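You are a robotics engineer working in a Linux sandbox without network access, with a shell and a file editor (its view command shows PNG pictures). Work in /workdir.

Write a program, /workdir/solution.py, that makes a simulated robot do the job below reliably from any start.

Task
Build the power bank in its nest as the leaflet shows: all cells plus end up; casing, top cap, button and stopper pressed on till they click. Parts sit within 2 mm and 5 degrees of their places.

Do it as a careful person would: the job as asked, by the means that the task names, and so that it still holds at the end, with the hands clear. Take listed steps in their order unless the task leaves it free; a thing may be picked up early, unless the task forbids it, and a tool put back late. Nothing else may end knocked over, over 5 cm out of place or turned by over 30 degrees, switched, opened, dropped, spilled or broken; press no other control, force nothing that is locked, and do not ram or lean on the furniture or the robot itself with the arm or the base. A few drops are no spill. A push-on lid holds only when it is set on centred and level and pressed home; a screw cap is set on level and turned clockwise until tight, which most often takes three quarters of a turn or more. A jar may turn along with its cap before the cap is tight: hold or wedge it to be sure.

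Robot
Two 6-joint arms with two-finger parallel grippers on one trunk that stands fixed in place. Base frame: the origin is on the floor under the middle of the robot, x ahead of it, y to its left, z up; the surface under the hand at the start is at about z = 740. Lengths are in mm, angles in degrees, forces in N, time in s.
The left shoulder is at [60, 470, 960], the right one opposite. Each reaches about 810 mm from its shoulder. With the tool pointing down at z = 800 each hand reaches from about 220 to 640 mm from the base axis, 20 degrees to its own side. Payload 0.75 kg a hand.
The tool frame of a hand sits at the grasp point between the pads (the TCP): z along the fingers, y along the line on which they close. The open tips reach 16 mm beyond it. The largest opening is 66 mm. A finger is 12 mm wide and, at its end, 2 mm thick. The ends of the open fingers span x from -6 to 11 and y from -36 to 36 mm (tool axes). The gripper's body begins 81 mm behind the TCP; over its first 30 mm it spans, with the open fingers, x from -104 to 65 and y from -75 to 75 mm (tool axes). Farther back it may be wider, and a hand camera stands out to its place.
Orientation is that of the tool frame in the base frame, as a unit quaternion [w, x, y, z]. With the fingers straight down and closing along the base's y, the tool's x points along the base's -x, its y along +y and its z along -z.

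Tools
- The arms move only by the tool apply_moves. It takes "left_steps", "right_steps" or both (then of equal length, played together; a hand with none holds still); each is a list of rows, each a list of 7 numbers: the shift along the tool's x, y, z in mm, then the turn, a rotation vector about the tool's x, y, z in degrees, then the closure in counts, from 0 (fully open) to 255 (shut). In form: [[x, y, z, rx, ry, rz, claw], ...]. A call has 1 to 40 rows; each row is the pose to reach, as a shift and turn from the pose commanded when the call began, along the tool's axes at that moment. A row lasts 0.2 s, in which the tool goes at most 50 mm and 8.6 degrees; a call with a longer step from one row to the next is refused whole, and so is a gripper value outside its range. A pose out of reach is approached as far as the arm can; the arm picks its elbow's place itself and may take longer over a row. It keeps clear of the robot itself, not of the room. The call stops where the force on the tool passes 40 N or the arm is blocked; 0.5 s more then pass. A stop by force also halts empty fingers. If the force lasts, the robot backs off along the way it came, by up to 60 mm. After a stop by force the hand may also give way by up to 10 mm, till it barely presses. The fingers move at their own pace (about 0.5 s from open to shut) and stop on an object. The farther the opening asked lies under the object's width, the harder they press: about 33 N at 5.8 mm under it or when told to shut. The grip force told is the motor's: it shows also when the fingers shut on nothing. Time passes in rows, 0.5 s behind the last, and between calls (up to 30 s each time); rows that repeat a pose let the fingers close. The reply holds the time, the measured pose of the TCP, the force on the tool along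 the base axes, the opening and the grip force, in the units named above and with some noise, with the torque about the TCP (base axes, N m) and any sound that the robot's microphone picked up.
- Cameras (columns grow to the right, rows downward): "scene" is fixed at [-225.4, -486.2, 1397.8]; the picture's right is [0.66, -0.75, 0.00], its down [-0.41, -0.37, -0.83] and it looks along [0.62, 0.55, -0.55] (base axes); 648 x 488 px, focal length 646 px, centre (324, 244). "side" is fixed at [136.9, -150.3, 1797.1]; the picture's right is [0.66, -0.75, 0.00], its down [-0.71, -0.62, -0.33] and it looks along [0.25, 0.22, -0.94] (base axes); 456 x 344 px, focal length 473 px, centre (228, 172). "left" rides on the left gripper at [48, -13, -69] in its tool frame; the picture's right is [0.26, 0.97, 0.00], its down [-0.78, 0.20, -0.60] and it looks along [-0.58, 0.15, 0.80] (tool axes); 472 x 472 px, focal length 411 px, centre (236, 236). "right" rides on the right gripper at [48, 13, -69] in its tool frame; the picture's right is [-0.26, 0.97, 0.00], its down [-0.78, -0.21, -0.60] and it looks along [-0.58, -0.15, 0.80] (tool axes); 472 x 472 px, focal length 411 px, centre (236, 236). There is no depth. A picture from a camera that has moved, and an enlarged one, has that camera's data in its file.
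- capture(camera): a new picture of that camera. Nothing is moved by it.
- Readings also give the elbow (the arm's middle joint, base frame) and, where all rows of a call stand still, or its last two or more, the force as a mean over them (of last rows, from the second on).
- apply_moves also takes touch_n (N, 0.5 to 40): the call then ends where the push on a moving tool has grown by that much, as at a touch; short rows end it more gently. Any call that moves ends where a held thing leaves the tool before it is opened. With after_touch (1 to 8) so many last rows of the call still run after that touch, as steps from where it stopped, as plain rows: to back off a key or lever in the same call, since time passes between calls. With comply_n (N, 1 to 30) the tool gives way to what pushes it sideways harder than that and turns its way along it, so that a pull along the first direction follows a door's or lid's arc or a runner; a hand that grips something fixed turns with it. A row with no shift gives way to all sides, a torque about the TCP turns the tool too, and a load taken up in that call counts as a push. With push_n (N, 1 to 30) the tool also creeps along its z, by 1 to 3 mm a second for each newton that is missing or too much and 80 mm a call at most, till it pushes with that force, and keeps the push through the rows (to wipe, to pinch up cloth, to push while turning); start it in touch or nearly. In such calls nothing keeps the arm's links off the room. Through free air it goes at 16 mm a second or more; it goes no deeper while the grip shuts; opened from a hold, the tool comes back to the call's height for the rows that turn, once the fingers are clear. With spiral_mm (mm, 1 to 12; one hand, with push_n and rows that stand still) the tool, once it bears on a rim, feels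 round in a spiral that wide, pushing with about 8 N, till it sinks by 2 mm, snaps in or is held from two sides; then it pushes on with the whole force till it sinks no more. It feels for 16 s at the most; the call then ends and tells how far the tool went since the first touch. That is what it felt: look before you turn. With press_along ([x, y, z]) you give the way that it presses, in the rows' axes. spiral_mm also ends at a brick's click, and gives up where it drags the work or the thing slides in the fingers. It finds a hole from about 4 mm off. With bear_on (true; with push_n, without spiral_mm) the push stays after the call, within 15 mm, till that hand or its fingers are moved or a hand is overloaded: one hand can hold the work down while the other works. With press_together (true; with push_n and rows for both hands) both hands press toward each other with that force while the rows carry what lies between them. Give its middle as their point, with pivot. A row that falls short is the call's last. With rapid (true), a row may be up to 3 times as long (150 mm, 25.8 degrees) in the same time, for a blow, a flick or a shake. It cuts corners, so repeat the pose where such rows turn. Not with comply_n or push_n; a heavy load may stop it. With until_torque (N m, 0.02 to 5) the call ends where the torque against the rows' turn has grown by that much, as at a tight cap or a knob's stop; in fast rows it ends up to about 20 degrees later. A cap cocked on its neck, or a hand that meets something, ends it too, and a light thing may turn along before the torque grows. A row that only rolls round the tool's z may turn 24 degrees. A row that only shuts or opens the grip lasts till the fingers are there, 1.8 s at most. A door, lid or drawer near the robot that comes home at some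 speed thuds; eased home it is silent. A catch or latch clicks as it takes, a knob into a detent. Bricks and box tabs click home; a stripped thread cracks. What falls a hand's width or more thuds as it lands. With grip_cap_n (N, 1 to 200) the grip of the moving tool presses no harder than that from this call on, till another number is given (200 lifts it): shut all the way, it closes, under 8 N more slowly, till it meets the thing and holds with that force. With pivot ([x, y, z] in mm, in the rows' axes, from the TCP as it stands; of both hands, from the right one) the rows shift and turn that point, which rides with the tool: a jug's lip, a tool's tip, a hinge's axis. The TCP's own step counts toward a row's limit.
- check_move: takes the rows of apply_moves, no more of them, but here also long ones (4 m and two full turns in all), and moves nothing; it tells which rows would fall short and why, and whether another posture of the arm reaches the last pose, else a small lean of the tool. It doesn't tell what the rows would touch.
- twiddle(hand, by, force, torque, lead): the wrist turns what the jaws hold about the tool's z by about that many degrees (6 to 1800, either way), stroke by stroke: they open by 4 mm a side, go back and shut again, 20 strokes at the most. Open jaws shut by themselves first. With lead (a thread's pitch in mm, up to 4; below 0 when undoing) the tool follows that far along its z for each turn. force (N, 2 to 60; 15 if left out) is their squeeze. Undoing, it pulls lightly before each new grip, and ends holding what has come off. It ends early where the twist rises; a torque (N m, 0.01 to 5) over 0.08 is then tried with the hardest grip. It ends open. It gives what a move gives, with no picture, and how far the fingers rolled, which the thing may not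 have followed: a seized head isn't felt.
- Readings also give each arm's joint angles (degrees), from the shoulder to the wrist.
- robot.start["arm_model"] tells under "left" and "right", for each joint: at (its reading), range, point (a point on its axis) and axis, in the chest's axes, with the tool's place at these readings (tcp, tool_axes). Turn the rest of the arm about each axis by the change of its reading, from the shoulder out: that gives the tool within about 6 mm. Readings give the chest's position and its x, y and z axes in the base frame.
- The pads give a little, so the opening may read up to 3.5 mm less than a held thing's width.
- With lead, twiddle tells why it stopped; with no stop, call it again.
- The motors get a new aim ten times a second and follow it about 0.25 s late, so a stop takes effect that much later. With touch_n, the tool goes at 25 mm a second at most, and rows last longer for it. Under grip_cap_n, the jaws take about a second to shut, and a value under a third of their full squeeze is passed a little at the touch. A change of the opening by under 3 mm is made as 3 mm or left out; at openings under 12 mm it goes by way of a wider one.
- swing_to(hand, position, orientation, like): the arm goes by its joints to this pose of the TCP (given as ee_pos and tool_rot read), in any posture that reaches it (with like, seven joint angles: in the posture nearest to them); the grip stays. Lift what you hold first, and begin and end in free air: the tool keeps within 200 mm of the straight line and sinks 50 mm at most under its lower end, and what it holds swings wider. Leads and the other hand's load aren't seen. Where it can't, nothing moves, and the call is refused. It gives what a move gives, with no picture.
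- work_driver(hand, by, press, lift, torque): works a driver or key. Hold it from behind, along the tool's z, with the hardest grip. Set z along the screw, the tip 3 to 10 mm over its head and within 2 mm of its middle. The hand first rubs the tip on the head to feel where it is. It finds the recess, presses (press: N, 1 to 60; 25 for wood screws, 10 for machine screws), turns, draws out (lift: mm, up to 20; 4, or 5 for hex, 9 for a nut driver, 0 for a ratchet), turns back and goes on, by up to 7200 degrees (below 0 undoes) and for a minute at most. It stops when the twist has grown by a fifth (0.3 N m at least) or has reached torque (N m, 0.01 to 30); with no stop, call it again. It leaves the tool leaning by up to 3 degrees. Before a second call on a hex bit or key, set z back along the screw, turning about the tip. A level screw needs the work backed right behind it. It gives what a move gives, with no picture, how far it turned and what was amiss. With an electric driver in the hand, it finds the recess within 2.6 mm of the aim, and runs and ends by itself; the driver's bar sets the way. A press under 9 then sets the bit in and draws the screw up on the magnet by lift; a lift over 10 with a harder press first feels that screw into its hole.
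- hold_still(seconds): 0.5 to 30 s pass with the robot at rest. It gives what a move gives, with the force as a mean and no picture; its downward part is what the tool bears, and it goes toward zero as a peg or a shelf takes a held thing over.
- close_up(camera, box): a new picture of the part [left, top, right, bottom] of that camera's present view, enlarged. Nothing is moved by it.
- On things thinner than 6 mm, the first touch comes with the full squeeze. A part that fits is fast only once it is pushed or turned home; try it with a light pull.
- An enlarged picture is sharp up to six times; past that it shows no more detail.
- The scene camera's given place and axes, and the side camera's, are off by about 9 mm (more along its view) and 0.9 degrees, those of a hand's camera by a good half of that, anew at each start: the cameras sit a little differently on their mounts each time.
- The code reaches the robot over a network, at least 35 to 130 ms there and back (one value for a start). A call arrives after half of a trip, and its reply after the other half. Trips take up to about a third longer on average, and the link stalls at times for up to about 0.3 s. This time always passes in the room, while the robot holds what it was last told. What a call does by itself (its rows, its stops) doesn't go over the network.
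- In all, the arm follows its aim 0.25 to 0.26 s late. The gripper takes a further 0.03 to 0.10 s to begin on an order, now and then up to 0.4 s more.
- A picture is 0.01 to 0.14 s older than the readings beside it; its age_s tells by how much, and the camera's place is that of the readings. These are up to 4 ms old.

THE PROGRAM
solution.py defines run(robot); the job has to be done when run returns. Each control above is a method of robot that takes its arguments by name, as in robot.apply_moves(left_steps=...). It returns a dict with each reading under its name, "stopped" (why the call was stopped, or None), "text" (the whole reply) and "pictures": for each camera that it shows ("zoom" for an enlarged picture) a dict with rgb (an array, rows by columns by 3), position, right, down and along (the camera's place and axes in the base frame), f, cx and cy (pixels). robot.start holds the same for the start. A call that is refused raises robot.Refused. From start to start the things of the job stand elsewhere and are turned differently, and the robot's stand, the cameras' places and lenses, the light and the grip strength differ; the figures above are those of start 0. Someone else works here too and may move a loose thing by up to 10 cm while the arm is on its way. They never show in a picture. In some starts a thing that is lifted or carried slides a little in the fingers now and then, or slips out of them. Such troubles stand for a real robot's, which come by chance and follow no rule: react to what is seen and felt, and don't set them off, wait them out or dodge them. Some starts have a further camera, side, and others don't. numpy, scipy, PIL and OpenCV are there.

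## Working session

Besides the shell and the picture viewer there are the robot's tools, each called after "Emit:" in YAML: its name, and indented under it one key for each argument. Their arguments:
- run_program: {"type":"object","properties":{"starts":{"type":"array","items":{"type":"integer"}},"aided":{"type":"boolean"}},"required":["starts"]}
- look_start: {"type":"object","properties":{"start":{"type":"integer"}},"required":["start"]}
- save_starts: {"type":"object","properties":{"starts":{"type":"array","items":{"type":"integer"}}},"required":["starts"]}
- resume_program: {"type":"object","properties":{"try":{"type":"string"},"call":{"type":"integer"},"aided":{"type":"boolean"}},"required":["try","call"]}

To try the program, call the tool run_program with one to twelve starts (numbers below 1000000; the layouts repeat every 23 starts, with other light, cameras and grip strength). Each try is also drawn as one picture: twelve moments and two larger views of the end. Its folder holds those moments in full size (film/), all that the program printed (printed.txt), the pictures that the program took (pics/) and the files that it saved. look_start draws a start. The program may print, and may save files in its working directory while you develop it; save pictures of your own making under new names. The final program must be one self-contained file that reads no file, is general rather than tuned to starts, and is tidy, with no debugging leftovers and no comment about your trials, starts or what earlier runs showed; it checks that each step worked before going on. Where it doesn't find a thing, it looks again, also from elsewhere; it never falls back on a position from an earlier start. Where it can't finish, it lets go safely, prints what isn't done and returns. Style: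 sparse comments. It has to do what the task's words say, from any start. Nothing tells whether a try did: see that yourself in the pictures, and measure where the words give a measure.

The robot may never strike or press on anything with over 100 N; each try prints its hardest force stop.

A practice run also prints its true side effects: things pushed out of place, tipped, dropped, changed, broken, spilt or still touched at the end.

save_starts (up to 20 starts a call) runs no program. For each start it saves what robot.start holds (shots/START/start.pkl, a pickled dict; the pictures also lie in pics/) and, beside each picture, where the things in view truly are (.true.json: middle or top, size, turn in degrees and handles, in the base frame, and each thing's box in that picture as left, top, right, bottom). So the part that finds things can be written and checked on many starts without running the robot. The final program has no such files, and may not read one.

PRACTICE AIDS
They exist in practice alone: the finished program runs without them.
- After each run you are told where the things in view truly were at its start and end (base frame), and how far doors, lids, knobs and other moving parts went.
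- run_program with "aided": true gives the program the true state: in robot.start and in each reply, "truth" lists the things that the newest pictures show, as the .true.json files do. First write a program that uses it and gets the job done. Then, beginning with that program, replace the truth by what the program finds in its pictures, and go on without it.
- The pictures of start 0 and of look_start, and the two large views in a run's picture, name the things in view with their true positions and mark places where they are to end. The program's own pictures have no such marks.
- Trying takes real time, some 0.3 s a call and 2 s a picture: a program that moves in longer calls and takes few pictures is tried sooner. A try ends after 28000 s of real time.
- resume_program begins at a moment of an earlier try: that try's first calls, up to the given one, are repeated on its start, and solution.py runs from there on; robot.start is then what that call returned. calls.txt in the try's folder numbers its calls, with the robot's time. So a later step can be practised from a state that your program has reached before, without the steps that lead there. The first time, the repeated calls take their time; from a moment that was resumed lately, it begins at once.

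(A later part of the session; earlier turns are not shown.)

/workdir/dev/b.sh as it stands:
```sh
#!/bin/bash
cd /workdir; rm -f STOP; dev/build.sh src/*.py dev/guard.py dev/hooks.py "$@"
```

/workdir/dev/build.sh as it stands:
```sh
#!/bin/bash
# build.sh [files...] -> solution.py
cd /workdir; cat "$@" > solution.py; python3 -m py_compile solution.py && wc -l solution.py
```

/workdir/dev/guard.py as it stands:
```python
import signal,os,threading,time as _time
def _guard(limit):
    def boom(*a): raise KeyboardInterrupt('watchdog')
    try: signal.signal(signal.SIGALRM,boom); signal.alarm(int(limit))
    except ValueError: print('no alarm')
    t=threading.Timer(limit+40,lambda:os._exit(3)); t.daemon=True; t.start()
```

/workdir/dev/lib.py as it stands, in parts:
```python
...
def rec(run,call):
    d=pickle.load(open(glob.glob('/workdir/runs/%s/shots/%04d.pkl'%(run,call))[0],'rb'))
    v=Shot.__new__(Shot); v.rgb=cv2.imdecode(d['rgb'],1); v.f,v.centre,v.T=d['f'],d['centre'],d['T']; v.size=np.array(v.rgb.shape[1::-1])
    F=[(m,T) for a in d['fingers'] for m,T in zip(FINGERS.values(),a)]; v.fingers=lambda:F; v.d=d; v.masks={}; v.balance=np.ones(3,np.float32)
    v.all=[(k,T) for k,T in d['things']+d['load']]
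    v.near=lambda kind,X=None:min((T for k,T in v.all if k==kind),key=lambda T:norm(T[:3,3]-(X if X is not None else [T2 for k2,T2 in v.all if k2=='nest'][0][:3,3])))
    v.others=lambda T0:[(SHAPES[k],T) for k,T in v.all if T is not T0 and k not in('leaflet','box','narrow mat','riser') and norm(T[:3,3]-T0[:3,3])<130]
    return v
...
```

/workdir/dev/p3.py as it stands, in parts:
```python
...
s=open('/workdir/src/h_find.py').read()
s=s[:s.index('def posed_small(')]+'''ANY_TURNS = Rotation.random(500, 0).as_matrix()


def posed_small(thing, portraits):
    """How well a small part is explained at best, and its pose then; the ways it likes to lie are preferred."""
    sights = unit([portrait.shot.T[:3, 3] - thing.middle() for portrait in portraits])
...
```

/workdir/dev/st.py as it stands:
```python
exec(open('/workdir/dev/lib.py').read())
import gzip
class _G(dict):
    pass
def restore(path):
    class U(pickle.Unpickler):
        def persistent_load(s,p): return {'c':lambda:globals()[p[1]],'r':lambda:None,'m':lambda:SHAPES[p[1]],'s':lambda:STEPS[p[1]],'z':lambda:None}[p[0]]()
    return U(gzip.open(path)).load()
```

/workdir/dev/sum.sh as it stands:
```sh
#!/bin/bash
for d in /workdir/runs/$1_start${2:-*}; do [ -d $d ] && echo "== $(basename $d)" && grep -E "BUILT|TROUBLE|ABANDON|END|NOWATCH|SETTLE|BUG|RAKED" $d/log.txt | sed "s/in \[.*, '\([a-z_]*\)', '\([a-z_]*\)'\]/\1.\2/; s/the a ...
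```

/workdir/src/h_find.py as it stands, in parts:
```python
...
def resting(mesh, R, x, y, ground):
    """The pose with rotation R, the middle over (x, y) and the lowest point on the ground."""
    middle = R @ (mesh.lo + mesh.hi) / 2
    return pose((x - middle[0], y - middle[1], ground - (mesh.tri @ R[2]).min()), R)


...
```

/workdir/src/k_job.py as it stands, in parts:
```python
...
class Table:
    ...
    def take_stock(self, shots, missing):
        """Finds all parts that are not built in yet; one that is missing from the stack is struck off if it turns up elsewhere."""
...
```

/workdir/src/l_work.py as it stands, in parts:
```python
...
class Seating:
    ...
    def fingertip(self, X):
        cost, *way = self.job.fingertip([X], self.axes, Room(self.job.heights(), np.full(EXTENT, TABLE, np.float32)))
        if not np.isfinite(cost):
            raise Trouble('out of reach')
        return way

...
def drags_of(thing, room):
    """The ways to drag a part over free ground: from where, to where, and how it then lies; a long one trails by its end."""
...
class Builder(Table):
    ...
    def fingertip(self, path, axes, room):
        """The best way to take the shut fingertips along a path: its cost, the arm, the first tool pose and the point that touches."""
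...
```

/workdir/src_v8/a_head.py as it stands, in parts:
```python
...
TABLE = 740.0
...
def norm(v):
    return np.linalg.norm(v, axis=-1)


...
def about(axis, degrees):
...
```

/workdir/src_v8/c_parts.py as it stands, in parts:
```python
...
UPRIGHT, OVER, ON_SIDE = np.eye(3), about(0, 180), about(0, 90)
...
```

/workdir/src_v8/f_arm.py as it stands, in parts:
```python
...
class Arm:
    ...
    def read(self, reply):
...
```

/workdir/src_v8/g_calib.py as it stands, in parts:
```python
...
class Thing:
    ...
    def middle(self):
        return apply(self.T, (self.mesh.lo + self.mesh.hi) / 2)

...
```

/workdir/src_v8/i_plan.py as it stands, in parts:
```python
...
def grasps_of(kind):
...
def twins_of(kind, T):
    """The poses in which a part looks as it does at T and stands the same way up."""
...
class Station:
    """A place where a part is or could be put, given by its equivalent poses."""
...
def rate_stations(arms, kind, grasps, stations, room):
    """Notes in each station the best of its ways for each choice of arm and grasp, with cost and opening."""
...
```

```bash
cd /workdir; cat > tmp/t1.py <<'EOF'
exec(open('/workdir/dev/st.py').read())
import time
job=restore('runs/038_start106/st/0915.pkl')
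b=[t for t in job.loose if t.kind=='button'][0]
b.T=resting(b.mesh,about(2,176)@ON_SIDE,579.5,-53,TABLE); b.examined=True
room=job.room([b]); drags=list(drags_of(b,room)); print(len(drags))
stations = [Station(twins_of(b.kind, T), norm(end - start) / 80) for start, end, T in drags]
rate_stations(job.arms,b.kind,grasps_of(b.kind),stations,room)
c=np.array([s.cost.min() for s in stations]); print(np.isfinite(c).sum())
for k in np.argsort(c)[:8]: print(drags[k][0].round(),drags[k][1].round(),c[k], job.fingertip([drags[k][0]],b.T[:3,:3],room)[0],job.fingertip([drags[k][1]],b.T[:3,:3],room)[0])
print(job.fingertip([drags[0][0]],np.eye(3),room)[0])
for dx in (-10,-20,-30): print(dx,job.fingertip([drags[0][0]+(dx,0,0)],np.eye(3),room)[0])
for dy in (-10,-20,-30,-50): print(dy,job.fingertip([drags[0][0]+(0,dy,0)],np.eye(3),room)[0])
print([(f.kind,f.T[:3,3].round()) for f in job.furniture])
EOF
OMP_NUM_THREADS=1 timeout 200 python3 tmp/t1.py 2>&1 | tail -24; sed -n 140,285p src/i_plan.py
```

```text
98
14
[580. -53. 753.] [ 550. -105.  753.] 1.4011187715557654 inf 2.9941724256887436
[580. -53. 753.] [ 542. -118.  753.] 1.4328531400818676 inf 2.332590598514878
[580. -53. 753.] [557. -92. 753.] 1.447689552520714 inf 3.8893885663346235
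[580. -53. 753.] [ 534. -131.  753.] 1.497627076496291 inf 1.8843119967100654
[580. -53. 753.] [ 569. -112.  753.] 1.6670726122318036 inf 3.400448313270692
[580. -53. 753.] [ 569. -112.  753.] 1.6670726122318036 inf 3.400448313270692
[580. -53. 753.] [ 566. -127.  753.] 1.6931587250507136 inf 2.5460346914816196
[580. -53. 753.] [ 566. -127.  753.] 1.6931587250507136 inf 2.5460346914816196
inf
-10 inf
-20 inf
-30 inf
-10 inf
-20 inf
-30 6.517301272861743
-50 3.7128363217264195
[('nest', array([490., -30., 750.])), ('cell mat', array([ 430., -250.,  740.])), ('narrow mat', array([426., 226., 740.])), ('leaflet', array([638., -76., 740.])), ('box', array([ 696., -426.,  740.]))]
            for facing, lean, along, foot in itertools.product(FACINGS, (-52, -48, -45, 45, 48, 52), (-38, -24, 24, 38), (0.6, 3))
            if foot < mesh.hi[2] - 8 or foot < 1]


def twins_of(kind, T):
    """The poses in which a part looks as it does at T and stands the same way up."""
    if not KINDS[kind].is_round:
        return [T @ pose(R=twin) for twin in KINDS[kind].twins if twin[2, 2] > 0]
    if abs(T[2, 2]) > 0.95:
        return list(T @ pose(R=about(2, np.arange(0, 360, 15))))
    level = unit(np.cross(EZ, T[:3, 2]))
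    return [pose(T[:3, 3], np.c_[np.cross(y, T[:3, 2]), y, T[:3, 2]]) for y in (level, -level)]


# A part that no square grasp reaches is taken askew (roll, yaw); it lines up with the fingers as they close.
SQUARE = [(0, 0)]
ASKEW = list(itertools.product((0, -7, 7, -14, 14), (0, -10, 10, -20, 20, -30, 30, -42, 42)))
GAPES = (14, 7)


def skewed(T, roll, yaw):
    pinch = apply(T, TIP[None])[..., 0, :]
    turn = rot(yaw * EZ) @ rot((roll * unit(np.cross(T[..., :3, 1], EZ))).reshape(-1, 3)).reshape(T[..., :3, :3].shape)
    R = turn @ T[..., :3, :3]
    return pose(pinch - R @ TIP + abs(roll) / 7 * EZ, R)


def rate_tool(arm, T, widths, room):
    """The cost of gripping that width at each tool pose, and how far the fingers may open there."""
    cost = np.where((T[..., 2, 2] < -0.45) & (np.abs(T[..., 2, 1]) < 0.45), 8 * T[..., 2, 1] ** 2, np.inf)
    opening, live = np.zeros(cost.shape), np.isfinite(cost)
    if live.any():
        cost[live] += strain(arm.joints(T[live]))
    for failed in arm.shunned:
        cost += 2.5 * (norm(T[..., :3, 3] - failed[:3, 3]) < 20) * (np.sum(T[..., :3, :3] * failed[:3, :3], (-1, -2)) > 2.94)
    for width in np.unique(widths):
        live = np.isfinite(cost) & (widths == width)
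        if not live.any():
            continue
        at = T[live]
        back = shifted(at, -22 * at[:, :3, 2])
        hand = np.minimum(room.for_hand(at, width + GAPES[0]), room.for_hand(back, width + GAPES[0]))
        extra = np.where((hand > 3) & np.isfinite(strain(arm.joints(back))), np.maximum(14 - hand, 0) / 10, np.inf)
        gape, free = np.zeros(len(at)), np.isfinite(extra)
        free[free] = room.for_tips(at[free], width + 2) > 0.3
        for wide in GAPES[::-1]:
            free[free] = np.minimum(room.for_tips(at[free], width + wide), room.for_tips(back[free], width + wide)) > 0.3
            gape[free] = wide
        cost[live] += extra + np.select([gape == GAPES[0], gape > 0], [0, 0.8], np.inf)
        opening[live] = width + gape
    return cost, opening


class Station:
    """A place where a part is or could be put, given by its equivalent poses."""

    def __init__(self, poses, toll=0.0, skews=SQUARE):
        self.ways, self.toll = list(itertools.product(poses, skews)), toll


def swing_toll(mesh, P, T, yaw, room):
    """The cost of what a part at P runs into as it turns to line up with the fingers at the tool poses T."""
    pinch, points = apply(T, TIP[None])[:, 0], box_points(*zip(mesh.lo, mesh.hi), 15)
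    swung = np.array([pose(pinch - pinch @ R.T, R) @ P for R in about(2, (yaw / 2, yaw))])
    tight, wide = (-room.over(heights, swung, points).min(0) for heights in (room.tight, room.wide))
    return np.where(tight > 24, np.inf, 0.1 * np.maximum(wide, 0))


def rate_stations(arms, kind, grasps, stations, room):
    """Notes in each station the best of its ways for each choice of arm and grasp, with cost and opening."""
    ways = [way for station in stations for way in station.ways]
    if len(stations) > 1 and len(ways) * len(grasps) > 60000:
        for some in (stations[::2], stations[1::2]):
            rate_stations(arms, kind, grasps, some, room)
        return
    T = np.array([P for P, _ in ways])[:, None] @ np.array([grasp.T for grasp in grasps])
    widths = np.tile([grasp.width for grasp in grasps], (len(ways), 1)).astype(float)
    toll = np.tile([grasp.cost / 2 for grasp in grasps], (len(ways), 1))
    for k, (P, (roll, yaw)) in enumerate(ways):
        if yaw and SHAPES[kind].hi[0] > 45:
            toll[k] += swing_toll(SHAPES[kind], P, T[k], yaw, room)
        if roll and kind in HOLDS:
            toll[k] += [2.0 * (apply(grasp.T, TIP)[2] + abs(roll) / 3 > SHAPES[kind].hi[2] - 2) for grasp in grasps]
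        if roll or yaw:
            T[k], widths[k] = skewed(T[k], roll, yaw), widths[k] + abs(yaw) / 2 * (widths[k] > 5)
            toll[k] += (0.5 + (roll / 9) ** 2 + (yaw / 18) ** 2) * (2 if kind in SMALL else 1)
    cost, opening = (np.concatenate(x, 1) for x in zip(*(rate_tool(arm, T, widths, room) for arm in arms)))
    cost += np.tile(toll, len(arms))
    first = 0
    for station in stations:
        own = cost[first:first + len(station.ways)]
        station.cost, station.way = own.min(0) + station.toll, own.argmin(0)
        station.opening = opening[first + station.way, np.arange(cost.shape[1])]
        first += len(station.ways)


TRANSFER = 2.5


def cheapest_route(start, between, goal, direct=True):
    """The cost and the legs (from, to, choice of arm and grasp) of the best way to the goal."""
    stations = [start, *between, goal]
    cost = np.array([station.cost for station in stations])
    total, routes = np.r_[0, np.full(len(stations) - 1, np.inf)], [[] for _ in stations]
    for turn in range(4):
        holding = total[:-1, None] + cost[:-1]
        if turn:
            holding[0] = np.inf
        arriving = holding.min(0) + cost + TRANSFER
        if not (turn or direct):
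            arriving[-1] = np.inf
        before = list(routes)
        for k in np.flatnonzero(arriving.min(1) < total - 1e-6):
            choice = arriving[k].argmin()
            source = holding[:, choice].argmin()
            total[k], routes[k] = arriving[k, choice], before[source] + [(stations[source], stations[k], choice)]
    return total[-1], routes[-1]


def free_spots(heights, area, radius, near, most, among=True):
    """Points (x, y, z) on level ground, first those that are near and have that radius free all round."""
    level = area & (cv2.dilate(heights, disc(1)) - cv2.erode(heights, disc(1)) < 0.5) & (heights < TABLE + 7)
    free = GRID * cv2.distanceTransform(level.astype(np.uint8), cv2.DIST_L2, 5)
    cells = np.argwhere((among & (free > min(0.45 * radius, 30)))[::3, ::3]) * 3
    X = np.c_[ORIGIN + GRID * cells, heights[tuple(cells.T)]]
    cost, spots = norm(X[:, :2] - near) + 4 * np.maximum(radius - free[tuple(cells.T)], 0), []
    while len(spots) < most and np.isfinite(cost).any():
        spots.append(X[np.argmin(cost)])
        cost[norm(X - spots[-1]) < 42 + 100 * len(spots) / most] = np.inf
    return spots


def stations_at(kind, spots, heights):
    """All ways in which a part can lie clear of other things at those spots."""
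    mesh, stations = SHAPES[kind], []
    margins, points = [cv2.dilate(heights, disc(radius)) for radius in (5, 9)], box_points(*zip(mesh.lo, mesh.hi), 15)
    rests = [ON_SIDE, OVER] if kind in SMALL else {'casing': [about(0, -90)], 'cell': [ON_SIDE]}.get(kind, [])
    for spot, rest in itertools.product(spots, [UPRIGHT, *rests]):
        period = 360 if abs(rest[2, 2]) < 0.5 else 1 if KINDS[kind].is_round else 360 // len(twins_of(kind, ALONE))
        toll = 1.0 * (rest is UPRIGHT and kind in SMALL) + 0.5 * (rest is not UPRIGHT)
        for yaw in range(0, period, 15):
            T = resting(mesh, about(2, yaw) @ rest, *spot)
            clear, roomy = (margin[cell_of(apply(T, points))].max() < spot[2] + 0.5 for margin in margins)
            if clear:
                stations.append(Station(twins_of(kind, T), toll + 0.7 * (not roomy)))
    return stations
```

```bash
cd /workdir; export OMP_NUM_THREADS=1; echo 16 3 | xargs -n1 -P2 timeout 150 python3 dev/sim.py 2>&1 | tail -6 | cut -c1-400; cat > tmp/t2.py <<'EOF'
exec(open('/workdir/dev/st.py').read())
import time,glob
job=restore('runs/038_start106/st/0708.pkl')
calls=sorted(int(p[-8:-4]) for p in glob.glob('runs/038_start106/shots/*.pkl'))
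for end in (708,731,754,777):
    cs=[c for c in calls if c<=end][-12:]
    shots=[rec('038_start106',c) for c in cs]
    for s in shots:
        s.balance=s.d['balance']; s.arm=job.arms[s.d['arm']=='right']
    t=time.time(); job.loose=[]
    job.take_stock(shots,[])
    print(end,[(t.kind,t.middle().round()) for t in job.loose],round(time.time()-t,1))
EOF
timeout 200 python3 tmp/t2.py 2>&1 | tail -8
```

```text
16 butnR*(7) botpL(4) greeL(4) blarL(4) cellL(3) cellR(3) cellR(3) cellR(3) cellR(3) orarL(4) redeR(3) boadR(3) casgL*(6) casgR(3) toppL(4) butnR(3) storL(3) | calls 368 sim 642 pics 170 cpu 18
3 botpL(3) greeL(3) blarL(3) cellL(3) cellR(4) cellR(3) cellR(3) cellR(3) orarL(4) redeR(4) boadR(4) casgL*(6) casgL(3) toppR(5) butnR(3) storR*(7) storL(3) | calls 382 sim 646 pics 170 cpu 22
708 [('stopper', array([ 384., -262.,  752.]))] 1.4
731 [('stopper', array([ 384., -262.,  752.])), ('button', array([580., -52., 749.]))] 1.4
754 [('stopper', array([ 384., -262.,  752.])), ('button', array([576., -52., 749.]))] 1.2
777 [('stopper', array([ 384., -262.,  752.])), ('button', array([575., -51., 750.]))] 1.4
```

```bash
cd /workdir; rm -rf src_v9; cp -r src src_v9; dev/b.sh
```

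```text
3156 solution.py
```

Emit:
run_program:
  starts: [200,201,202,203,204,205,206,207,208,209,210,211]
  aided: false

```text
start 200: the program ran to its end; ended at 1014 s after 733 calls; force stops 0; side effects: none; picture: runs/039_start200/film.png
truly, at the start (base frame, mm): bottom cap middle [303.0, 275.0, 751.0], turned 102.0 degrees; green contact plate middle [386.0, 226.0, 754.0], turned -90.0 degrees; black cell holder middle [441.0, 226.0, 752.0], turned -90.0 degrees; round cell middle [403.0, 79.0, 772.0], turned -14.0 degrees; round cell middle [559.0, -43.0, 772.0], turned 16.0 degrees; round cell middle [388.0, -57.0, 772.0], turned 24.0 degrees; round cell middle [402.0, -278.0, 778.0], turned -62.0 degrees; round cell middle [535.0, -415.0, 772.0], turned 134.0 degrees; orange cell holder middle [600.0, 307.0, 752.0], turned -163.0 degrees; red contact plate middle [508.0, -245.0, 754.0], turned -90.0 degrees; control board middle [452.0, -245.0, 758.0], turned -90.0 degrees; outer casing middle [532.0, 115.0, 758.0], turned 21.0 degrees; top cap middle [378.0, -14.0, 745.0], turned 1.0 degrees; power button middle [513.0, -29.0, 752.0], turned -111.0 degrees; dust stopper middle [293.0, 3.0, 746.0], turned 1.0 degrees; narrow parts mat middle [447.0, 226.0, 746.0], turned -90.0 degrees
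truly, at the end (base frame, mm): bottom cap middle [490.0, -25.0, 755.0], turned -90.0 degrees; green contact plate middle [490.0, -25.0, 755.0], turned -90.0 degrees; round cell middle [490.0, -46.0, 789.0], turned -26.0 degrees; round cell middle [490.0, -65.0, 789.0], turned 34.0 degrees; round cell middle [490.0, 16.0, 789.0], turned 27.0 degrees; round cell middle [490.0, -5.0, 789.0], turned 163.0 degrees; round cell middle [489.0, -25.0, 789.0], turned 58.0 degrees; orange cell holder middle [490.0, -25.0, 819.0], turned 90.0 degrees; red contact plate middle [489.0, -25.0, 823.0], turned 90.0 degrees; control board middle [489.0, -25.0, 829.0], turned -90.0 degrees; outer casing middle [490.0, -25.0, 795.0], turned -90.0 degrees; top cap middle [490.0, -25.0, 836.0], turned -90.0 degrees; power button middle [490.0, -57.0, 843.0], turned -43.0 degrees; dust stopper middle [490.0, 3.0, 843.0], turned 90.0 degrees; flat battery pack middle [365.0, -560.0, 756.0], turned -90.0 degrees; main board middle [365.0, -650.0, 755.0], turned -90.0 degrees

start 201: the program ran to its end; ended at 1175 s after 688 calls; force stops 0; side effects: none; picture: runs/039_start201/film.png
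truly, at the start (base frame, mm): bottom cap middle [301.0, 391.0, 751.0], turned -89.0 degrees; green contact plate middle [358.0, 392.0, 754.0], turned -89.0 degrees; black cell holder middle [572.0, 426.0, 751.0], turned -30.0 degrees; round cell middle [533.0, 252.0, 772.0], turned -138.0 degrees; round cell middle [569.0, -38.0, 778.0], turned -88.0 degrees; round cell middle [672.0, -127.0, 772.0], turned -14.0 degrees; round cell middle [634.0, -208.0, 772.0], turned 171.0 degrees; round cell middle [534.0, -228.0, 772.0], turned 46.0 degrees; orange cell holder middle [432.0, 377.0, 754.0], turned 64.0 degrees; red contact plate middle [506.0, -80.0, 754.0], turned -88.0 degrees; control board middle [450.0, -81.0, 758.0], turned -88.0 degrees; outer casing middle [405.0, 211.0, 758.0], turned 149.0 degrees; top cap middle [386.0, 25.0, 750.0], turned 88.0 degrees; power button middle [435.0, 43.0, 746.0], turned -43.0 degrees; dust stopper middle [300.0, -185.0, 748.0], turned -8.0 degrees; cell mat middle [448.0, -81.0, 750.0], turned -88.0 degrees
truly, at the end (base frame, mm): bottom cap middle [490.0, 125.0, 755.0], turned 90.0 degrees; green contact plate middle [491.0, 125.0, 755.0], turned 90.0 degrees; black cell holder middle [490.0, 125.0, 761.0], turned -90.0 degrees; round cell middle [491.0, 166.0, 789.0], turned -153.0 degrees; round cell middle [490.0, 105.0, 789.0], turned -27.0 degrees; round cell middle [594.0, -155.0, 764.0], turned -50.0 degrees; round cell middle [491.0, 125.0, 789.0], turned -98.0 degrees; round cell middle [491.0, 146.0, 789.0], turned 92.0 degrees; orange cell holder middle [432.0, 377.0, 754.0], turned 64.0 degrees; red contact plate middle [506.0, -80.0, 754.0], turned -88.0 degrees; control board middle [450.0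, -81.0, 758.0], turned -88.0 degrees; outer casing middle [364.0, 172.0, 754.0], turned 145.0 degrees; top cap middle [386.0, 25.0, 750.0], turned 88.0 degrees; power button middle [435.0, 43.0, 746.0], turned -43.0 degrees; dust stopper middle [300.0, -185.0, 748.0], turned -8.0 degrees; cell mat middle [448.0, -81.0, 750.0], turned -88.0 degrees
aborted too many troubles

start 202: the program ran to its end; ended at 1135 s after 761 calls; force stops 0; side effects: none; picture: runs/039_start202/film.png
truly, at the start (base frame, mm): bottom cap middle [295.0, 291.0, 749.0], turned -89.0 degrees; green contact plate middle [395.0, 235.0, 754.0], turned -85.0 degrees; black cell holder middle [469.0, 71.0, 746.0], turned 21.0 degrees; round cell middle [341.0, -19.0, 772.0], turned 114.0 degrees; round cell middle [386.0, -141.0, 778.0], turned -4.0 degrees; round cell middle [644.0, -280.0, 772.0], turned 48.0 degrees; round cell middle [538.0, -286.0, 778.0], turned -177.0 degrees; round cell middle [569.0, -389.0, 772.0], turned 156.0 degrees; orange cell holder middle [327.0, 59.0, 748.0], turned -39.0 degrees; red contact plate middle [501.0, -234.0, 754.0], turned -94.0 degrees; control board middle [445.0, -230.0, 758.0], turned -94.0 degrees; outer casing middle [625.0, 295.0, 759.0], turned -31.0 degrees; top cap middle [414.0, -417.0, 745.0], turned 6.0 degrees; power button middle [551.0, -60.0, 746.0], turned 120.0 degrees; dust stopper middle [356.0, -126.0, 752.0], turned 22.0 degrees; cell mat middle [443.0, -230.0, 750.0], turned -94.0 degrees
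truly, at the end (base frame, mm): bottom cap middle [490.0, -25.0, 755.0], turned 90.0 degrees; green contact plate middle [489.0, -25.0, 755.0], turned 90.0 degrees; black cell holder middle [490.0, -26.0, 761.0], turned -90.0 degrees; round cell middle [489.0, 15.0, 789.0], turned 125.0 degrees; round cell middle [490.0, -5.0, 789.0], turned -111.0 degrees; round cell middle [490.0, -66.0, 789.0], turned 71.0 degrees; orange cell holder middle [490.0, -26.0, 819.0], turned -90.0 degrees; red contact plate middle [490.0, -26.0, 823.0], turned -90.0 degrees; control board middle [490.0, -26.0, 829.0], turned -90.0 degrees; outer casing middle [490.0, -25.0, 795.0], turned -90.0 degrees; top cap middle [490.0, -25.0, 836.0], turned -90.0 degrees; power button middle [490.0, -57.0, 843.0], turned 102.0 degrees; dust stopper middle [490.0, 3.0, 843.0], turned 90.0 degrees; flat battery pack middle [365.0, -560.0, 756.0], turned -90.0 degrees; main board middle [365.0, -650.0, 755.0], turned -90.0 degrees; wide parts mat middle [450.0, -605.0, 746.0], turned -90.0 degrees

start 203: the program ran to its end; ended at 1090 s after 706 calls; force stops 0; side effects: none; picture: runs/039_start203/film.png
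truly, at the start (base frame, mm): bottom cap middle [389.0, 176.0, 745.0], turned 106.0 degrees; green contact plate middle [382.0, 392.0, 754.0], turned -81.0 degrees; black cell holder middle [511.0, 317.0, 750.0], turned -19.0 degrees; round cell middle [478.0, 196.0, 778.0], turned 170.0 degrees; round cell middle [557.0, 201.0, 772.0], turned 51.0 degrees; round cell middle [374.0, -77.0, 778.0], turned 94.0 degrees; round cell middle [634.0, -171.0, 772.0], turned 144.0 degrees; round cell middle [518.0, -222.0, 778.0], turned 132.0 degrees; orange cell holder middle [497.0, 12.0, 748.0], turned -4.0 degrees; red contact plate middle [500.0, -128.0, 754.0], turned -87.0 degrees; control board middle [445.0, -131.0, 758.0], turned -87.0 degrees; outer casing middle [567.0, 473.0, 760.0], turned 20.0 degrees; top cap middle [412.0, -244.0, 749.0], turned 168.0 degrees; power button middle [396.0, 39.0, 746.0], turned -11.0 degrees; dust stopper middle [373.0, -153.0, 752.0], turned -47.0 degrees; cell mat middle [443.0, -131.0, 750.0], turned -87.0 degrees
truly, at the end (base frame, mm): bottom cap middle [490.0, 125.0, 755.0], turned -90.0 degrees; green contact plate middle [490.0, 126.0, 755.0], turned 90.0 degrees; black cell holder middle [490.0, 125.0, 761.0], turned 90.0 degrees; round cell middle [490.0, 166.0, 789.0], turned -37.0 degrees; round cell middle [490.0, 146.0, 789.0], turned -38.0 degrees; round cell middle [490.0, 126.0, 789.0], turned 97.0 degrees; round cell middle [490.0, 85.0, 789.0], turned -156.0 degrees; round cell middle [490.0, 105.0, 789.0], turned -103.0 degrees; orange cell holder middle [490.0, 125.0, 819.0], turned -90.0 degrees; red contact plate middle [491.0, 125.0, 823.0], turned -90.0 degrees; control board middle [491.0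, 126.0, 829.0], turned -90.0 degrees; outer casing middle [490.0, 125.0, 795.0], turned 90.0 degrees; top cap middle [490.0, 125.0, 836.0], turned -90.0 degrees; power button middle [490.0, 93.0, 843.0], turned -76.0 degrees; dust stopper middle [490.0, 153.0, 843.0], turned -90.0 degrees; flat battery pack middle [365.0, -410.0, 756.0], turned -90.0 degrees

start 204: the program ran to its end; ended at 1276 s after 902 calls; force stops 0; side effects: none; picture: runs/039_start204/film.png
truly, at the start (base frame, mm): bottom cap middle [348.0, 273.0, 751.0], turned 84.0 degrees; green contact plate middle [422.0, 226.0, 754.0], turned -89.0 degrees; black cell holder middle [627.0, -39.0, 746.0], turned 108.0 degrees; round cell middle [514.0, 90.0, 772.0], turned 95.0 degrees; round cell middle [613.0, -218.0, 778.0], turned -86.0 degrees; round cell middle [677.0, -258.0, 749.0], turned 92.0 degrees; round cell middle [618.0, -298.0, 778.0], turned -86.0 degrees; round cell middle [614.0, -456.0, 772.0], turned 118.0 degrees; orange cell holder middle [411.0, 10.0, 748.0], turned 74.0 degrees; red contact plate middle [552.0, -262.0, 754.0], turned -86.0 degrees; control board middle [496.0, -265.0, 758.0], turned -86.0 degrees; outer casing middle [560.0, 187.0, 760.0], turned -125.0 degrees; top cap middle [487.0, -397.0, 749.0], turned 78.0 degrees; power button middle [558.0, -362.0, 752.0], turned 8.0 degrees; dust stopper middle [369.0, -99.0, 746.0], turned -146.0 degrees; narrow parts mat middle [483.0, 227.0, 746.0], turned -89.0 degrees
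truly, at the end (base frame, mm): bottom cap middle [540.0, -25.0, 755.0], turned -90.0 degrees; green contact plate middle [540.0, -25.0, 755.0], turned 90.0 degrees; black cell holder middle [540.0, -25.0, 761.0], turned 90.0 degrees; round cell middle [540.0, 16.0, 789.0], turned 124.0 degrees; round cell middle [540.0, -4.0, 789.0], turned -55.0 degrees; round cell middle [540.0, -66.0, 789.0], turned 176.0 degrees; round cell middle [540.0, -25.0, 789.0], turned -63.0 degrees; round cell middle [540.0, -46.0, 789.0], turned 162.0 degrees; orange cell holder middle [540.0, -25.0, 819.0], turned 91.0 degrees; red contact plate middle [540.0, -25.0, 823.0], turned -89.0 degrees; control board middle [540.0, -25.0, 829.0], turned -89.0 degrees; outer casing middle [540.0, -25.0, 795.0], turned -90.0 degrees; top cap middle [540.0, -25.0, 836.0], turned -90.0 degrees; power button middle [540.0, -57.0, 843.0], turned -23.0 degrees; dust stopper middle [540.0, 3.0, 843.0], turned 90.0 degrees; flat battery pack middle [415.0, -560.0, 756.0], turned -90.0 degrees

start 205: the program ran to its end; ended at 1005 s after 693 calls; force stops 0; side effects: none; picture: runs/039_start205/film.png
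truly, at the start (base frame, mm): bottom cap middle [458.0, 224.0, 745.0], turned 165.0 degrees; green contact plate middle [336.0, 388.0, 754.0], turned -80.0 degrees; black cell holder middle [310.0, 105.0, 746.0], turned -161.0 degrees; round cell middle [486.0, -6.0, 778.0], turned -11.0 degrees; round cell middle [331.0, -64.0, 778.0], turned 149.0 degrees; round cell middle [360.0, -106.0, 778.0], turned -33.0 degrees; round cell middle [576.0, -136.0, 772.0], turned 165.0 degrees; round cell middle [582.0, -211.0, 772.0], turned 87.0 degrees; orange cell holder middle [305.0, 224.0, 748.0], turned 142.0 degrees; red contact plate middle [458.0, -95.0, 754.0], turned -90.0 degrees; control board middle [402.0, -95.0, 758.0], turned -90.0 degrees; outer casing middle [499.0, 473.0, 760.0], turned 111.0 degrees; top cap middle [348.0, -187.0, 751.0], turned -87.0 degrees; power button middle [280.0, 48.0, 746.0], turned -8.0 degrees; dust stopper middle [491.0, 77.0, 746.0], turned -46.0 degrees; cell mat middle [400.0, -95.0, 750.0], turned -90.0 degrees
truly, at the end (base frame, mm): bottom cap middle [440.0, 125.0, 755.0], turned 90.0 degrees; green contact plate middle [440.0, 125.0, 755.0], turned 90.0 degrees; black cell holder middle [440.0, 125.0, 761.0], turned -90.0 degrees; round cell middle [440.0, 146.0, 789.0], turned 93.0 degrees; round cell middle [440.0, 166.0, 789.0], turned 31.0 degrees; round cell middle [440.0, 125.0, 789.0], turned 85.0 degrees; round cell middle [440.0, 84.0, 789.0], turned -179.0 degrees; orange cell holder middle [440.0, 125.0, 819.0], turned -90.0 degrees; red contact plate middle [440.0, 125.0, 823.0], turned -90.0 degrees; control board middle [440.0, 125.0, 829.0], turned -90.0 degrees; outer casing middle [440.0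, 125.0, 795.0], turned -90.0 degrees; top cap middle [440.0, 125.0, 836.0], turned -90.0 degrees; power button middle [440.0, 93.0, 843.0], turned 139.0 degrees; dust stopper middle [440.0, 153.0, 843.0], turned -90.0 degrees; flat battery pack middle [315.0, -410.0, 756.0], turned -90.0 degrees; main board middle [315.0, -500.0, 755.0], turned -90.0 degrees

start 206: the program ran to its end; ended at 1385 s after 834 calls; force stops 0; side effects: pb cell0 is still touched; pb cell0 does not stay where it was left; picture: runs/039_start206/film.png
truly, at the start (base frame, mm): bottom cap middle [419.0, 186.0, 745.0], turned 46.0 degrees; green contact plate middle [387.0, 331.0, 754.0], turned -94.0 degrees; black cell holder middle [312.0, 185.0, 746.0], turned 84.0 degrees; round cell middle [504.0, 2.0, 778.0], turned -27.0 degrees; round cell middle [345.0, -52.0, 778.0], turned -70.0 degrees; round cell middle [572.0, -145.0, 778.0], turned -90.0 degrees; round cell middle [685.0, -176.0, 772.0], turned -38.0 degrees; round cell middle [364.0, -237.0, 778.0], turned 158.0 degrees; orange cell holder middle [567.0, 195.0, 751.0], turned 73.0 degrees; red contact plate middle [508.0, -145.0, 754.0], turned -90.0 degrees; control board middle [452.0, -145.0, 758.0], turned -90.0 degrees; outer casing middle [389.0, 87.0, 754.0], turned 24.0 degrees; top cap middle [398.0, -328.0, 745.0], turned -5.0 degrees; power button middle [466.0, -10.0, 746.0], turned -51.0 degrees; dust stopper middle [280.0, -84.0, 746.0], turned -45.0 degrees; cell mat middle [450.0, -145.0, 750.0], turned -90.0 degrees
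truly, at the end (base frame, mm): bottom cap middle [490.0, 75.0, 755.0], turned -90.0 degrees; green contact plate middle [490.0, 75.0, 755.0], turned 90.0 degrees; black cell holder middle [422.0, 288.0, 752.0], turned -107.0 degrees; round cell middle [491.0, 54.0, 806.0], turned -172.0 degrees; round cell middle [556.0, 133.0, 749.0], turned -82.0 degrees; round cell middle [492.0, 95.0, 789.0], turned 1.0 degrees; round cell middle [492.0, 77.0, 789.0], turned 38.0 degrees; round cell middle [488.0, 116.0, 789.0], turned 68.0 degrees; orange cell holder middle [567.0, 195.0, 751.0], turned 73.0 degrees; red contact plate middle [508.0, -145.0, 754.0], turned -90.0 degrees; control board middle [452.0, -145.0, 758.0], turned -90.0 degrees; outer casing middle [389.0, 87.0, 754.0], turned 24.0 degrees; top cap middle [398.0, -328.0, 745.0], turned -5.0 degrees; power button middle [466.0, -10.0, 746.0], turned -51.0 degrees; dust stopper middle [280.0, -84.0, 746.0], turned -45.0 degrees; leaflet middle [718.0, 122.0, 873.0], turned -89.0 degrees
aborted too many troubles

start 207: the program ran to its end; ended at 1289 s after 836 calls; force stops 0; side effects: none; picture: runs/039_start207/film.png
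truly, at the start (base frame, mm): bottom cap middle [312.0, 188.0, 745.0], turned 135.0 degrees; green contact plate middle [348.0, 373.0, 754.0], turned -95.0 degrees; black cell holder middle [489.0, 134.0, 746.0], turned -93.0 degrees; round cell middle [357.0, 90.0, 772.0], turned -38.0 degrees; round cell middle [359.0, 39.0, 772.0], turned 143.0 degrees; round cell middle [610.0, -209.0, 772.0], turned 160.0 degrees; round cell middle [578.0, -189.0, 749.0], turned 90.0 degrees; round cell middle [458.0, -224.0, 778.0], turned -61.0 degrees; orange cell holder middle [299.0, 420.0, 754.0], turned -107.0 degrees; red contact plate middle [458.0, -145.0, 754.0], turned -90.0 degrees; control board middle [402.0, -145.0, 758.0], turned -90.0 degrees; outer casing middle [576.0, 405.0, 759.0], turned 47.0 degrees; top cap middle [478.0, -329.0, 745.0], turned 23.0 degrees; power button middle [342.0, -45.0, 752.0], turned 80.0 degrees; dust stopper middle [390.0, -272.0, 746.0], turned -174.0 degrees; cell mat middle [400.0, -145.0, 750.0], turned -90.0 degrees
truly, at the end (base frame, mm): bottom cap middle [440.0, 76.0, 755.0], turned -90.0 degrees; green contact plate middle [439.0, 75.0, 755.0], turned 90.0 degrees; black cell holder middle [440.0, 75.0, 761.0], turned -90.0 degrees; round cell middle [440.0, 116.0, 789.0], turned -22.0 degrees; round cell middle [440.0, 96.0, 789.0], turned 144.0 degrees; round cell middle [440.0, 55.0, 789.0], turned -120.0 degrees; round cell middle [440.0, 35.0, 789.0], turned 28.0 degrees; round cell middle [440.0, 75.0, 789.0], turned -153.0 degrees; orange cell holder middle [440.0, 76.0, 820.0], turned -90.0 degrees; red contact plate middle [440.0, 76.0, 823.0], turned -89.0 degrees; control board middle [440.0,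 76.0, 829.0], turned -90.0 degrees; outer casing middle [440.0, 76.0, 795.0], turned -90.0 degrees; top cap middle [440.0, 76.0, 836.0], turned -90.0 degrees; power button middle [440.0, 44.0, 843.0], turned 96.0 degrees; dust stopper middle [440.0, 104.0, 843.0], turned 90.0 degrees; flat battery pack middle [315.0, -460.0, 756.0], turned -90.0 degrees

start 208: the program ran to its end; ended at 1048 s after 762 calls; force stops 1, the hardest at 40 N; side effects: none; picture: runs/039_start208/film.png
truly, at the start (base frame, mm): bottom cap middle [421.0, 68.0, 749.0], turned -130.0 degrees; green contact plate middle [382.0, 387.0, 754.0], turned -109.0 degrees; black cell holder middle [548.0, 175.0, 746.0], turned 156.0 degrees; round cell middle [324.0, 196.0, 772.0], turned -10.0 degrees; round cell middle [551.0, -116.0, 778.0], turned -89.0 degrees; round cell middle [641.0, -199.0, 772.0], turned -81.0 degrees; round cell middle [553.0, -196.0, 778.0], turned -89.0 degrees; round cell middle [479.0, -233.0, 778.0], turned 64.0 degrees; orange cell holder middle [520.0, 284.0, 754.0], turned -32.0 degrees; red contact plate middle [488.0, -158.0, 754.0], turned -89.0 degrees; control board middle [432.0, -159.0, 758.0], turned -89.0 degrees; outer casing middle [564.0, 416.0, 759.0], turned 164.0 degrees; top cap middle [474.0, -19.0, 745.0], turned -4.0 degrees; power button middle [332.0, 77.0, 746.0], turned -132.0 degrees; dust stopper middle [498.0, 58.0, 756.0], turned -125.0 degrees; narrow parts mat middle [440.0, 367.0, 746.0], turned -109.0 degrees
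truly, at the end (base frame, mm): bottom cap middle [490.0, 76.0, 755.0], turned -90.0 degrees; green contact plate middle [489.0, 76.0, 755.0], turned -90.0 degrees; black cell holder middle [490.0, 76.0, 761.0], turned 90.0 degrees; round cell middle [490.0, 116.0, 789.0], turned -144.0 degrees; round cell middle [490.0, 35.0, 789.0], turned -30.0 degrees; round cell middle [490.0, 56.0, 789.0], turned -54.0 degrees; round cell middle [490.0, 76.0, 789.0], turned -93.0 degrees; red contact plate middle [490.0, 75.0, 823.0], turned -90.0 degrees; control board middle [489.0, 75.0, 829.0], turned -90.0 degrees; outer casing middle [490.0, 76.0, 795.0], turned 90.0 degrees; top cap middle [489.0, 76.0, 836.0], turned -90.0 degrees; power button middle [489.0, 44.0, 843.0], turned 131.0 degrees; dust stopper middle [489.0, 104.0, 843.0], turned 90.0 degrees; flat battery pack middle [365.0, -460.0, 756.0], turned -90.0 degrees; main board middle [365.0, -550.0, 755.0], turned -90.0 degrees; narrow parts mat middle [440.0, 367.0, 746.0], turned -109.0 degrees

start 209: the program ran to its end; ended at 1123 s after 787 calls; force stops 0; side effects: none; picture: runs/039_start209/film.png
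truly, at the start (base frame, mm): bottom cap middle [306.0, 341.0, 751.0], turned -91.0 degrees; green contact plate middle [363.0, 340.0, 754.0], turned -91.0 degrees; black cell holder middle [334.0, 163.0, 746.0], turned 147.0 degrees; round cell middle [584.0, 62.0, 772.0], turned 164.0 degrees; round cell middle [543.0, -112.0, 778.0], turned -146.0 degrees; round cell middle [550.0, -150.0, 778.0], turned 144.0 degrees; round cell middle [487.0, -235.0, 778.0], turned -95.0 degrees; round cell middle [504.0, -295.0, 772.0], turned -93.0 degrees; orange cell holder middle [517.0, 336.0, 754.0], turned -132.0 degrees; red contact plate middle [508.0, -145.0, 754.0], turned -90.0 degrees; control board middle [452.0, -145.0, 758.0], turned -90.0 degrees; outer casing middle [516.0, 198.0, 754.0], turned -3.0 degrees; top cap middle [343.0, 69.0, 745.0], turned -3.0 degrees; power button middle [312.0, -206.0, 752.0], turned -48.0 degrees; dust stopper middle [551.0, 104.0, 746.0], turned 86.0 degrees; cell mat middle [450.0, -145.0, 750.0], turned -90.0 degrees
truly, at the end (base frame, mm): bottom cap middle [490.0, 75.0, 755.0], turned 90.0 degrees; green contact plate middle [490.0, 76.0, 755.0], turned -90.0 degrees; black cell holder middle [490.0, 75.0, 761.0], turned -90.0 degrees; round cell middle [490.0, 116.0, 789.0], turned 86.0 degrees; round cell middle [489.0, 55.0, 789.0], turned -56.0 degrees; round cell middle [490.0, 35.0, 789.0], turned 158.0 degrees; round cell middle [490.0, 76.0, 789.0], turned 53.0 degrees; round cell middle [490.0, 96.0, 789.0], turned -139.0 degrees; orange cell holder middle [490.0, 75.0, 819.0], turned -90.0 degrees; red contact plate middle [490.0, 75.0, 823.0], turned -90.0 degrees; control board middle [489.0, 75.0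, 829.0], turned -90.0 degrees; outer casing middle [490.0, 75.0, 795.0], turned 90.0 degrees; top cap middle [490.0, 76.0, 836.0], turned -90.0 degrees; power button middle [490.0, 44.0, 843.0], turned 113.0 degrees; dust stopper middle [490.0, 104.0, 843.0], turned 90.0 degrees; flat battery pack middle [365.0, -460.0, 756.0], turned -90.0 degrees

start 210: the program ran to its end; ended at 1157 s after 797 calls; force stops 1, the hardest at 40 N; side effects: none; picture: runs/039_start210/film.png
truly, at the start (base frame, mm): bottom cap middle [336.0, 118.0, 745.0], turned 103.0 degrees; green contact plate middle [393.0, 302.0, 754.0], turned -89.0 degrees; black cell holder middle [470.0, 335.0, 752.0], turned 95.0 degrees; round cell middle [332.0, 24.0, 772.0], turned -109.0 degrees; round cell middle [566.0, -83.0, 778.0], turned -88.0 degrees; round cell middle [647.0, -192.0, 772.0], turned -102.0 degrees; round cell middle [562.0, -264.0, 772.0], turned -143.0 degrees; round cell middle [497.0, -283.0, 772.0], turned -74.0 degrees; orange cell holder middle [415.0, 54.0, 748.0], turned -72.0 degrees; red contact plate middle [503.0, -125.0, 754.0], turned -88.0 degrees; control board middle [447.0, -128.0, 758.0], turned -88.0 degrees; outer casing middle [323.0, 277.0, 760.0], turned 105.0 degrees; top cap middle [387.0, -30.0, 751.0], turned -180.0 degrees; power button middle [448.0, -216.0, 752.0], turned -30.0 degrees; dust stopper middle [313.0, -289.0, 746.0], turned 78.0 degrees; cell mat middle [445.0, -128.0, 750.0], turned -88.0 degrees
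truly, at the end (base frame, mm): bottom cap middle [490.0, 75.0, 755.0], turned -90.0 degrees; green contact plate middle [490.0, 75.0, 755.0], turned -90.0 degrees; black cell holder middle [490.0, 75.0, 761.0], turned -90.0 degrees; round cell middle [490.0, 116.0, 789.0], turned 11.0 degrees; round cell middle [490.0, 55.0, 789.0], turned -25.0 degrees; round cell middle [490.0, 34.0, 789.0], turned -74.0 degrees; round cell middle [490.0, 75.0, 789.0], turned -9.0 degrees; round cell middle [490.0, 96.0, 789.0], turned 77.0 degrees; orange cell holder middle [490.0, 75.0, 819.0], turned -90.0 degrees; red contact plate middle [490.0, 76.0, 823.0], turned -90.0 degrees; control board middle [490.0, 76.0, 829.0], turned -90.0 degrees; outer casing middle [490.0, 75.0, 795.0], turned 90.0 degrees; top cap middle [490.0, 75.0, 836.0], turned -90.0 degrees; power button middle [401.0, 19.0, 746.0], turned -85.0 degrees; dust stopper middle [313.0, -289.0, 746.0], turned 78.0 degrees; cell mat middle [445.0, -127.0, 750.0], turned -88.0 degrees
aborted watchdog

start 211: the program ran to its end; ended at 1029 s after 724 calls; force stops 0; side effects: none; picture: runs/039_start211/film.png
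truly, at the start (base frame, mm): bottom cap middle [336.0, 87.0, 745.0], turned -168.0 degrees; green contact plate middle [375.0, 369.0, 754.0], turned -98.0 degrees; black cell holder middle [442.0, 425.0, 752.0], turned 105.0 degrees; round cell middle [409.0, -7.0, 772.0], turned 137.0 degrees; round cell middle [341.0, -91.0, 778.0], turned -52.0 degrees; round cell middle [381.0, -149.0, 778.0], turned 52.0 degrees; round cell middle [684.0, -182.0, 772.0], turned -124.0 degrees; round cell middle [323.0, -279.0, 749.0], turned 174.0 degrees; orange cell holder middle [425.0, 193.0, 748.0], turned -92.0 degrees; red contact plate middle [489.0, -160.0, 754.0], turned -95.0 degrees; control board middle [433.0, -154.0, 758.0], turned -95.0 degrees; outer casing middle [549.0, 416.0, 760.0], turned -82.0 degrees; top cap middle [449.0, -294.0, 749.0], turned 98.0 degrees; power button middle [553.0, 45.0, 746.0], turned 89.0 degrees; dust stopper middle [614.0, -306.0, 746.0], turned 161.0 degrees; cell mat middle [431.0, -154.0, 750.0], turned -95.0 degrees
truly, at the end (base frame, mm): bottom cap middle [490.0, 76.0, 755.0], turned -90.0 degrees; green contact plate middle [489.0, 76.0, 755.0], turned 90.0 degrees; black cell holder middle [490.0, 76.0, 761.0], turned -90.0 degrees; round cell middle [490.0, 117.0, 789.0], turned -159.0 degrees; round cell middle [490.0, 96.0, 789.0], turned -50.0 degrees; round cell middle [490.0, 76.0, 789.0], turned -158.0 degrees; round cell middle [490.0, 55.0, 789.0], turned -25.0 degrees; orange cell holder middle [490.0, 76.0, 819.0], turned 90.0 degrees; outer casing middle [490.0, 76.0, 795.0], turned -90.0 degrees; top cap middle [490.0, 76.0, 836.0], turned -90.0 degrees; power button middle [490.0, 44.0, 843.0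], turned 125.0 degrees; dust stopper middle [490.0, 104.0, 843.0], turned -89.0 degrees; flat battery pack middle [365.0, -460.0, 756.0], turned -90.0 degrees; main board middle [365.0, -550.0, 755.0], turned -90.0 degrees; narrow parts mat middle [435.0, 360.0, 746.0], turned -98.0 degrees; wide parts mat middle [450.0, -505.0, 746.0], turned -90.0 degrees
```

```bash
cd /workdir; N=24 W=150 dev/sum.sh 039
```

```text
== 039_start200
[126]bot [179]gre [214]bla [247]cel [276]cel [306]cel [343]cel [376]cel [419]ora [454]red [485]boa [590]cas [638]top [684]but [732]sto 
   [733] END 15 sim 1014 real 1714
== 039_start201
[85]bot [127]gre [168]bla [201]cel [257]cel [294]cel [330]cel 
   [343] TROUBLE Trouble('STOP row 8 (right hand): the held thing left the tool; the commanded pose is now the measured one') follow.send
   [344] TROUBLE DROPPED cell
   [378] TROUBLE Lost('no cell is in sight') in ['choose']
   [409] TROUBLE Lost('no cell is in sight') in ['choose']
   [440] TROUBLE Lost('no cell is in sight') in ['choose']
   [471] TROUBLE Lost('no cell is in sight') in ['choose']
   [502] TROUBLE Lost('no cell is in sight') in ['choose']
   [533] TROUBLE Lost('no cell is in sight') in ['choose']
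   [564] TROUBLE Lost('no cell is in sight') in ['choose']
   [595] TROUBLE Lost('no cell is in sight') in ['choose']
   [626] TROUBLE Lost('no cell is in sight') in ['choose']
   [657] TROUBLE Lost('no cell is in sight') in ['choose']
   [688] TROUBLE Lost('no cell is in sight') in ['choose']
   [688] END 7 sim 1175 real 1852
== 039_start202
   [94] TROUBLE Lost('the bottom cap is not where it was') grasp.lose
[144]bot [196]gre [234]bla [265]cel [295]cel [324]cel [361]cel [394]cel [435]ora [471]red [505]SETTLE [526]boa [615]cas [659]top [706]but [760]sto 
   [761] END 15 sim 1135 real 1820
== 039_start203
[85]bot [129]gre [163]bla [194]cel [230]cel [263]cel [294]cel [329]cel [360]ora [394]red [430]boa 
   [444] TROUBLE Lost('the casing is not where it was') grasp.lose
[564]cas [626]top [660]but [705]sto 
   [706] END 15 sim 1090 real 1782
== 039_start204
   [68] RAKED black holder [606.8 -70.6 745.7] yaw 64.7 tilt 0.4
[144]bot [215]gre 
   [215] TROUBLE Lost('no black holder is in sight') in ['choose']
[284]bla [322]cel [352]cel [387]cel [424]cel [481]cel [521]ora [565]red [599]boa [682]cas [716]SETTLE [731]SETTLE [748]SETTLE 
   [767] TROUBLE Trouble('the top cap is not in its seat') check.give_up
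[811]top [852]but [901]sto 
   [902] END 15 sim 1276 real 2127
== 039_start205
[114]bot [151]gre [197]bla [228]cel [258]cel [293]cel [329]cel [365]cel [394]ora [432]red [465]boa [543]cas [588]top [633]but [692]sto 
   [693] END 15 sim 1005 real 1671
== 039_start206
[87]bot [125]gre [169]bla [207]cel [240]cel 
   [281] TROUBLE Lost('the black holder is not in its place') enter.look
[350]cel [383]cel [418]cel 
   [422] TROUBLE Lost('the cell is not where it was') pick.lose
   [453] TROUBLE Lost('no cell is in sight') in ['choose']
   [484] TROUBLE Lost('no cell is in sight') in ['choose']
   [515] TROUBLE Lost('no cell is in sight') in ['choose']
   [546] TROUBLE Lost('no cell is in sight') in ['choose']
   [577] TROUBLE Lost('no cell is in sight') in ['choose']
   [615] TROUBLE Lost('the cell is not where it was') in ['choose', 'lose']
   [676] TROUBLE Lost('the cell is not where it was') pick.lose
   [730] TROUBLE Lost('the black holder is not in its place') approach.look
   [782] TROUBLE Lost('the black holder is not in its place') approach.look
   [834] TROUBLE Lost('the black holder is not in its place') approach.look
   [834] END 6 sim 1384 real 2203
== 039_start207
[86]bot [140]gre [177]bla [211]cel [240]cel [269]cel [301]cel [335]cel [368]ora [399]SETTLE [417]SETTLE [434]SETTLE 
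   [449] TROUBLE Trouble('the red plate is not in its seat') check.give_up
   [469] TROUBLE Lost('the red plate is not where it was') grasp.lose
[496]NOWATCH [497]red [531]boa [632]cas 
   [638] TROUBLE Lost('the top cap is not where it was') pick.lose
[723]top [785]but [835]sto 
   [836] END 15 sim 1289 real 2172
== 039_start208
[124]bot [187]gre [230]bla [262]cel [294]cel [325]cel [355]cel [385]cel [427]ora [459]red [492]boa 
   [501] TROUBLE Lost('the casing is not where it was') pick.lose
[609]cas [677]top [721]but [761]sto 
   [762] END 15 sim 1048 real 1757
== 039_start209
   [68] TROUBLE Trouble('STOP row 35 (left hand): the held thing left the tool; the commanded pose is now the measured one') follow.send
   [69] TROUBLE DROPPED casing
[145]bot [193]gre [229]bla [279]cel [315]cel [358]cel [394]cel [432]cel [492]ora [529]red [560]boa [634]cas [681]top [743]but [786]sto 
   [787] END 15 sim 1123 real 1891
== 039_start210
[86]bot [126]gre [160]bla [190]cel [255]cel [286]cel [320]cel [354]cel [387]ora [425]red [460]boa [613]cas [667]top 
   [774] TROUBLE Trouble('the button does not go in') work.enter
   [797] END 13 sim 1155 real 2300
== 039_start211
[113]bot [152]gre [189]bla [227]cel [274]cel [306]cel [334]cel [371]cel [404]ora [450]red [482]boa [576]cas [616]top [656]but [723]sto 
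   [724] END 15 sim 1029 real 1749
```

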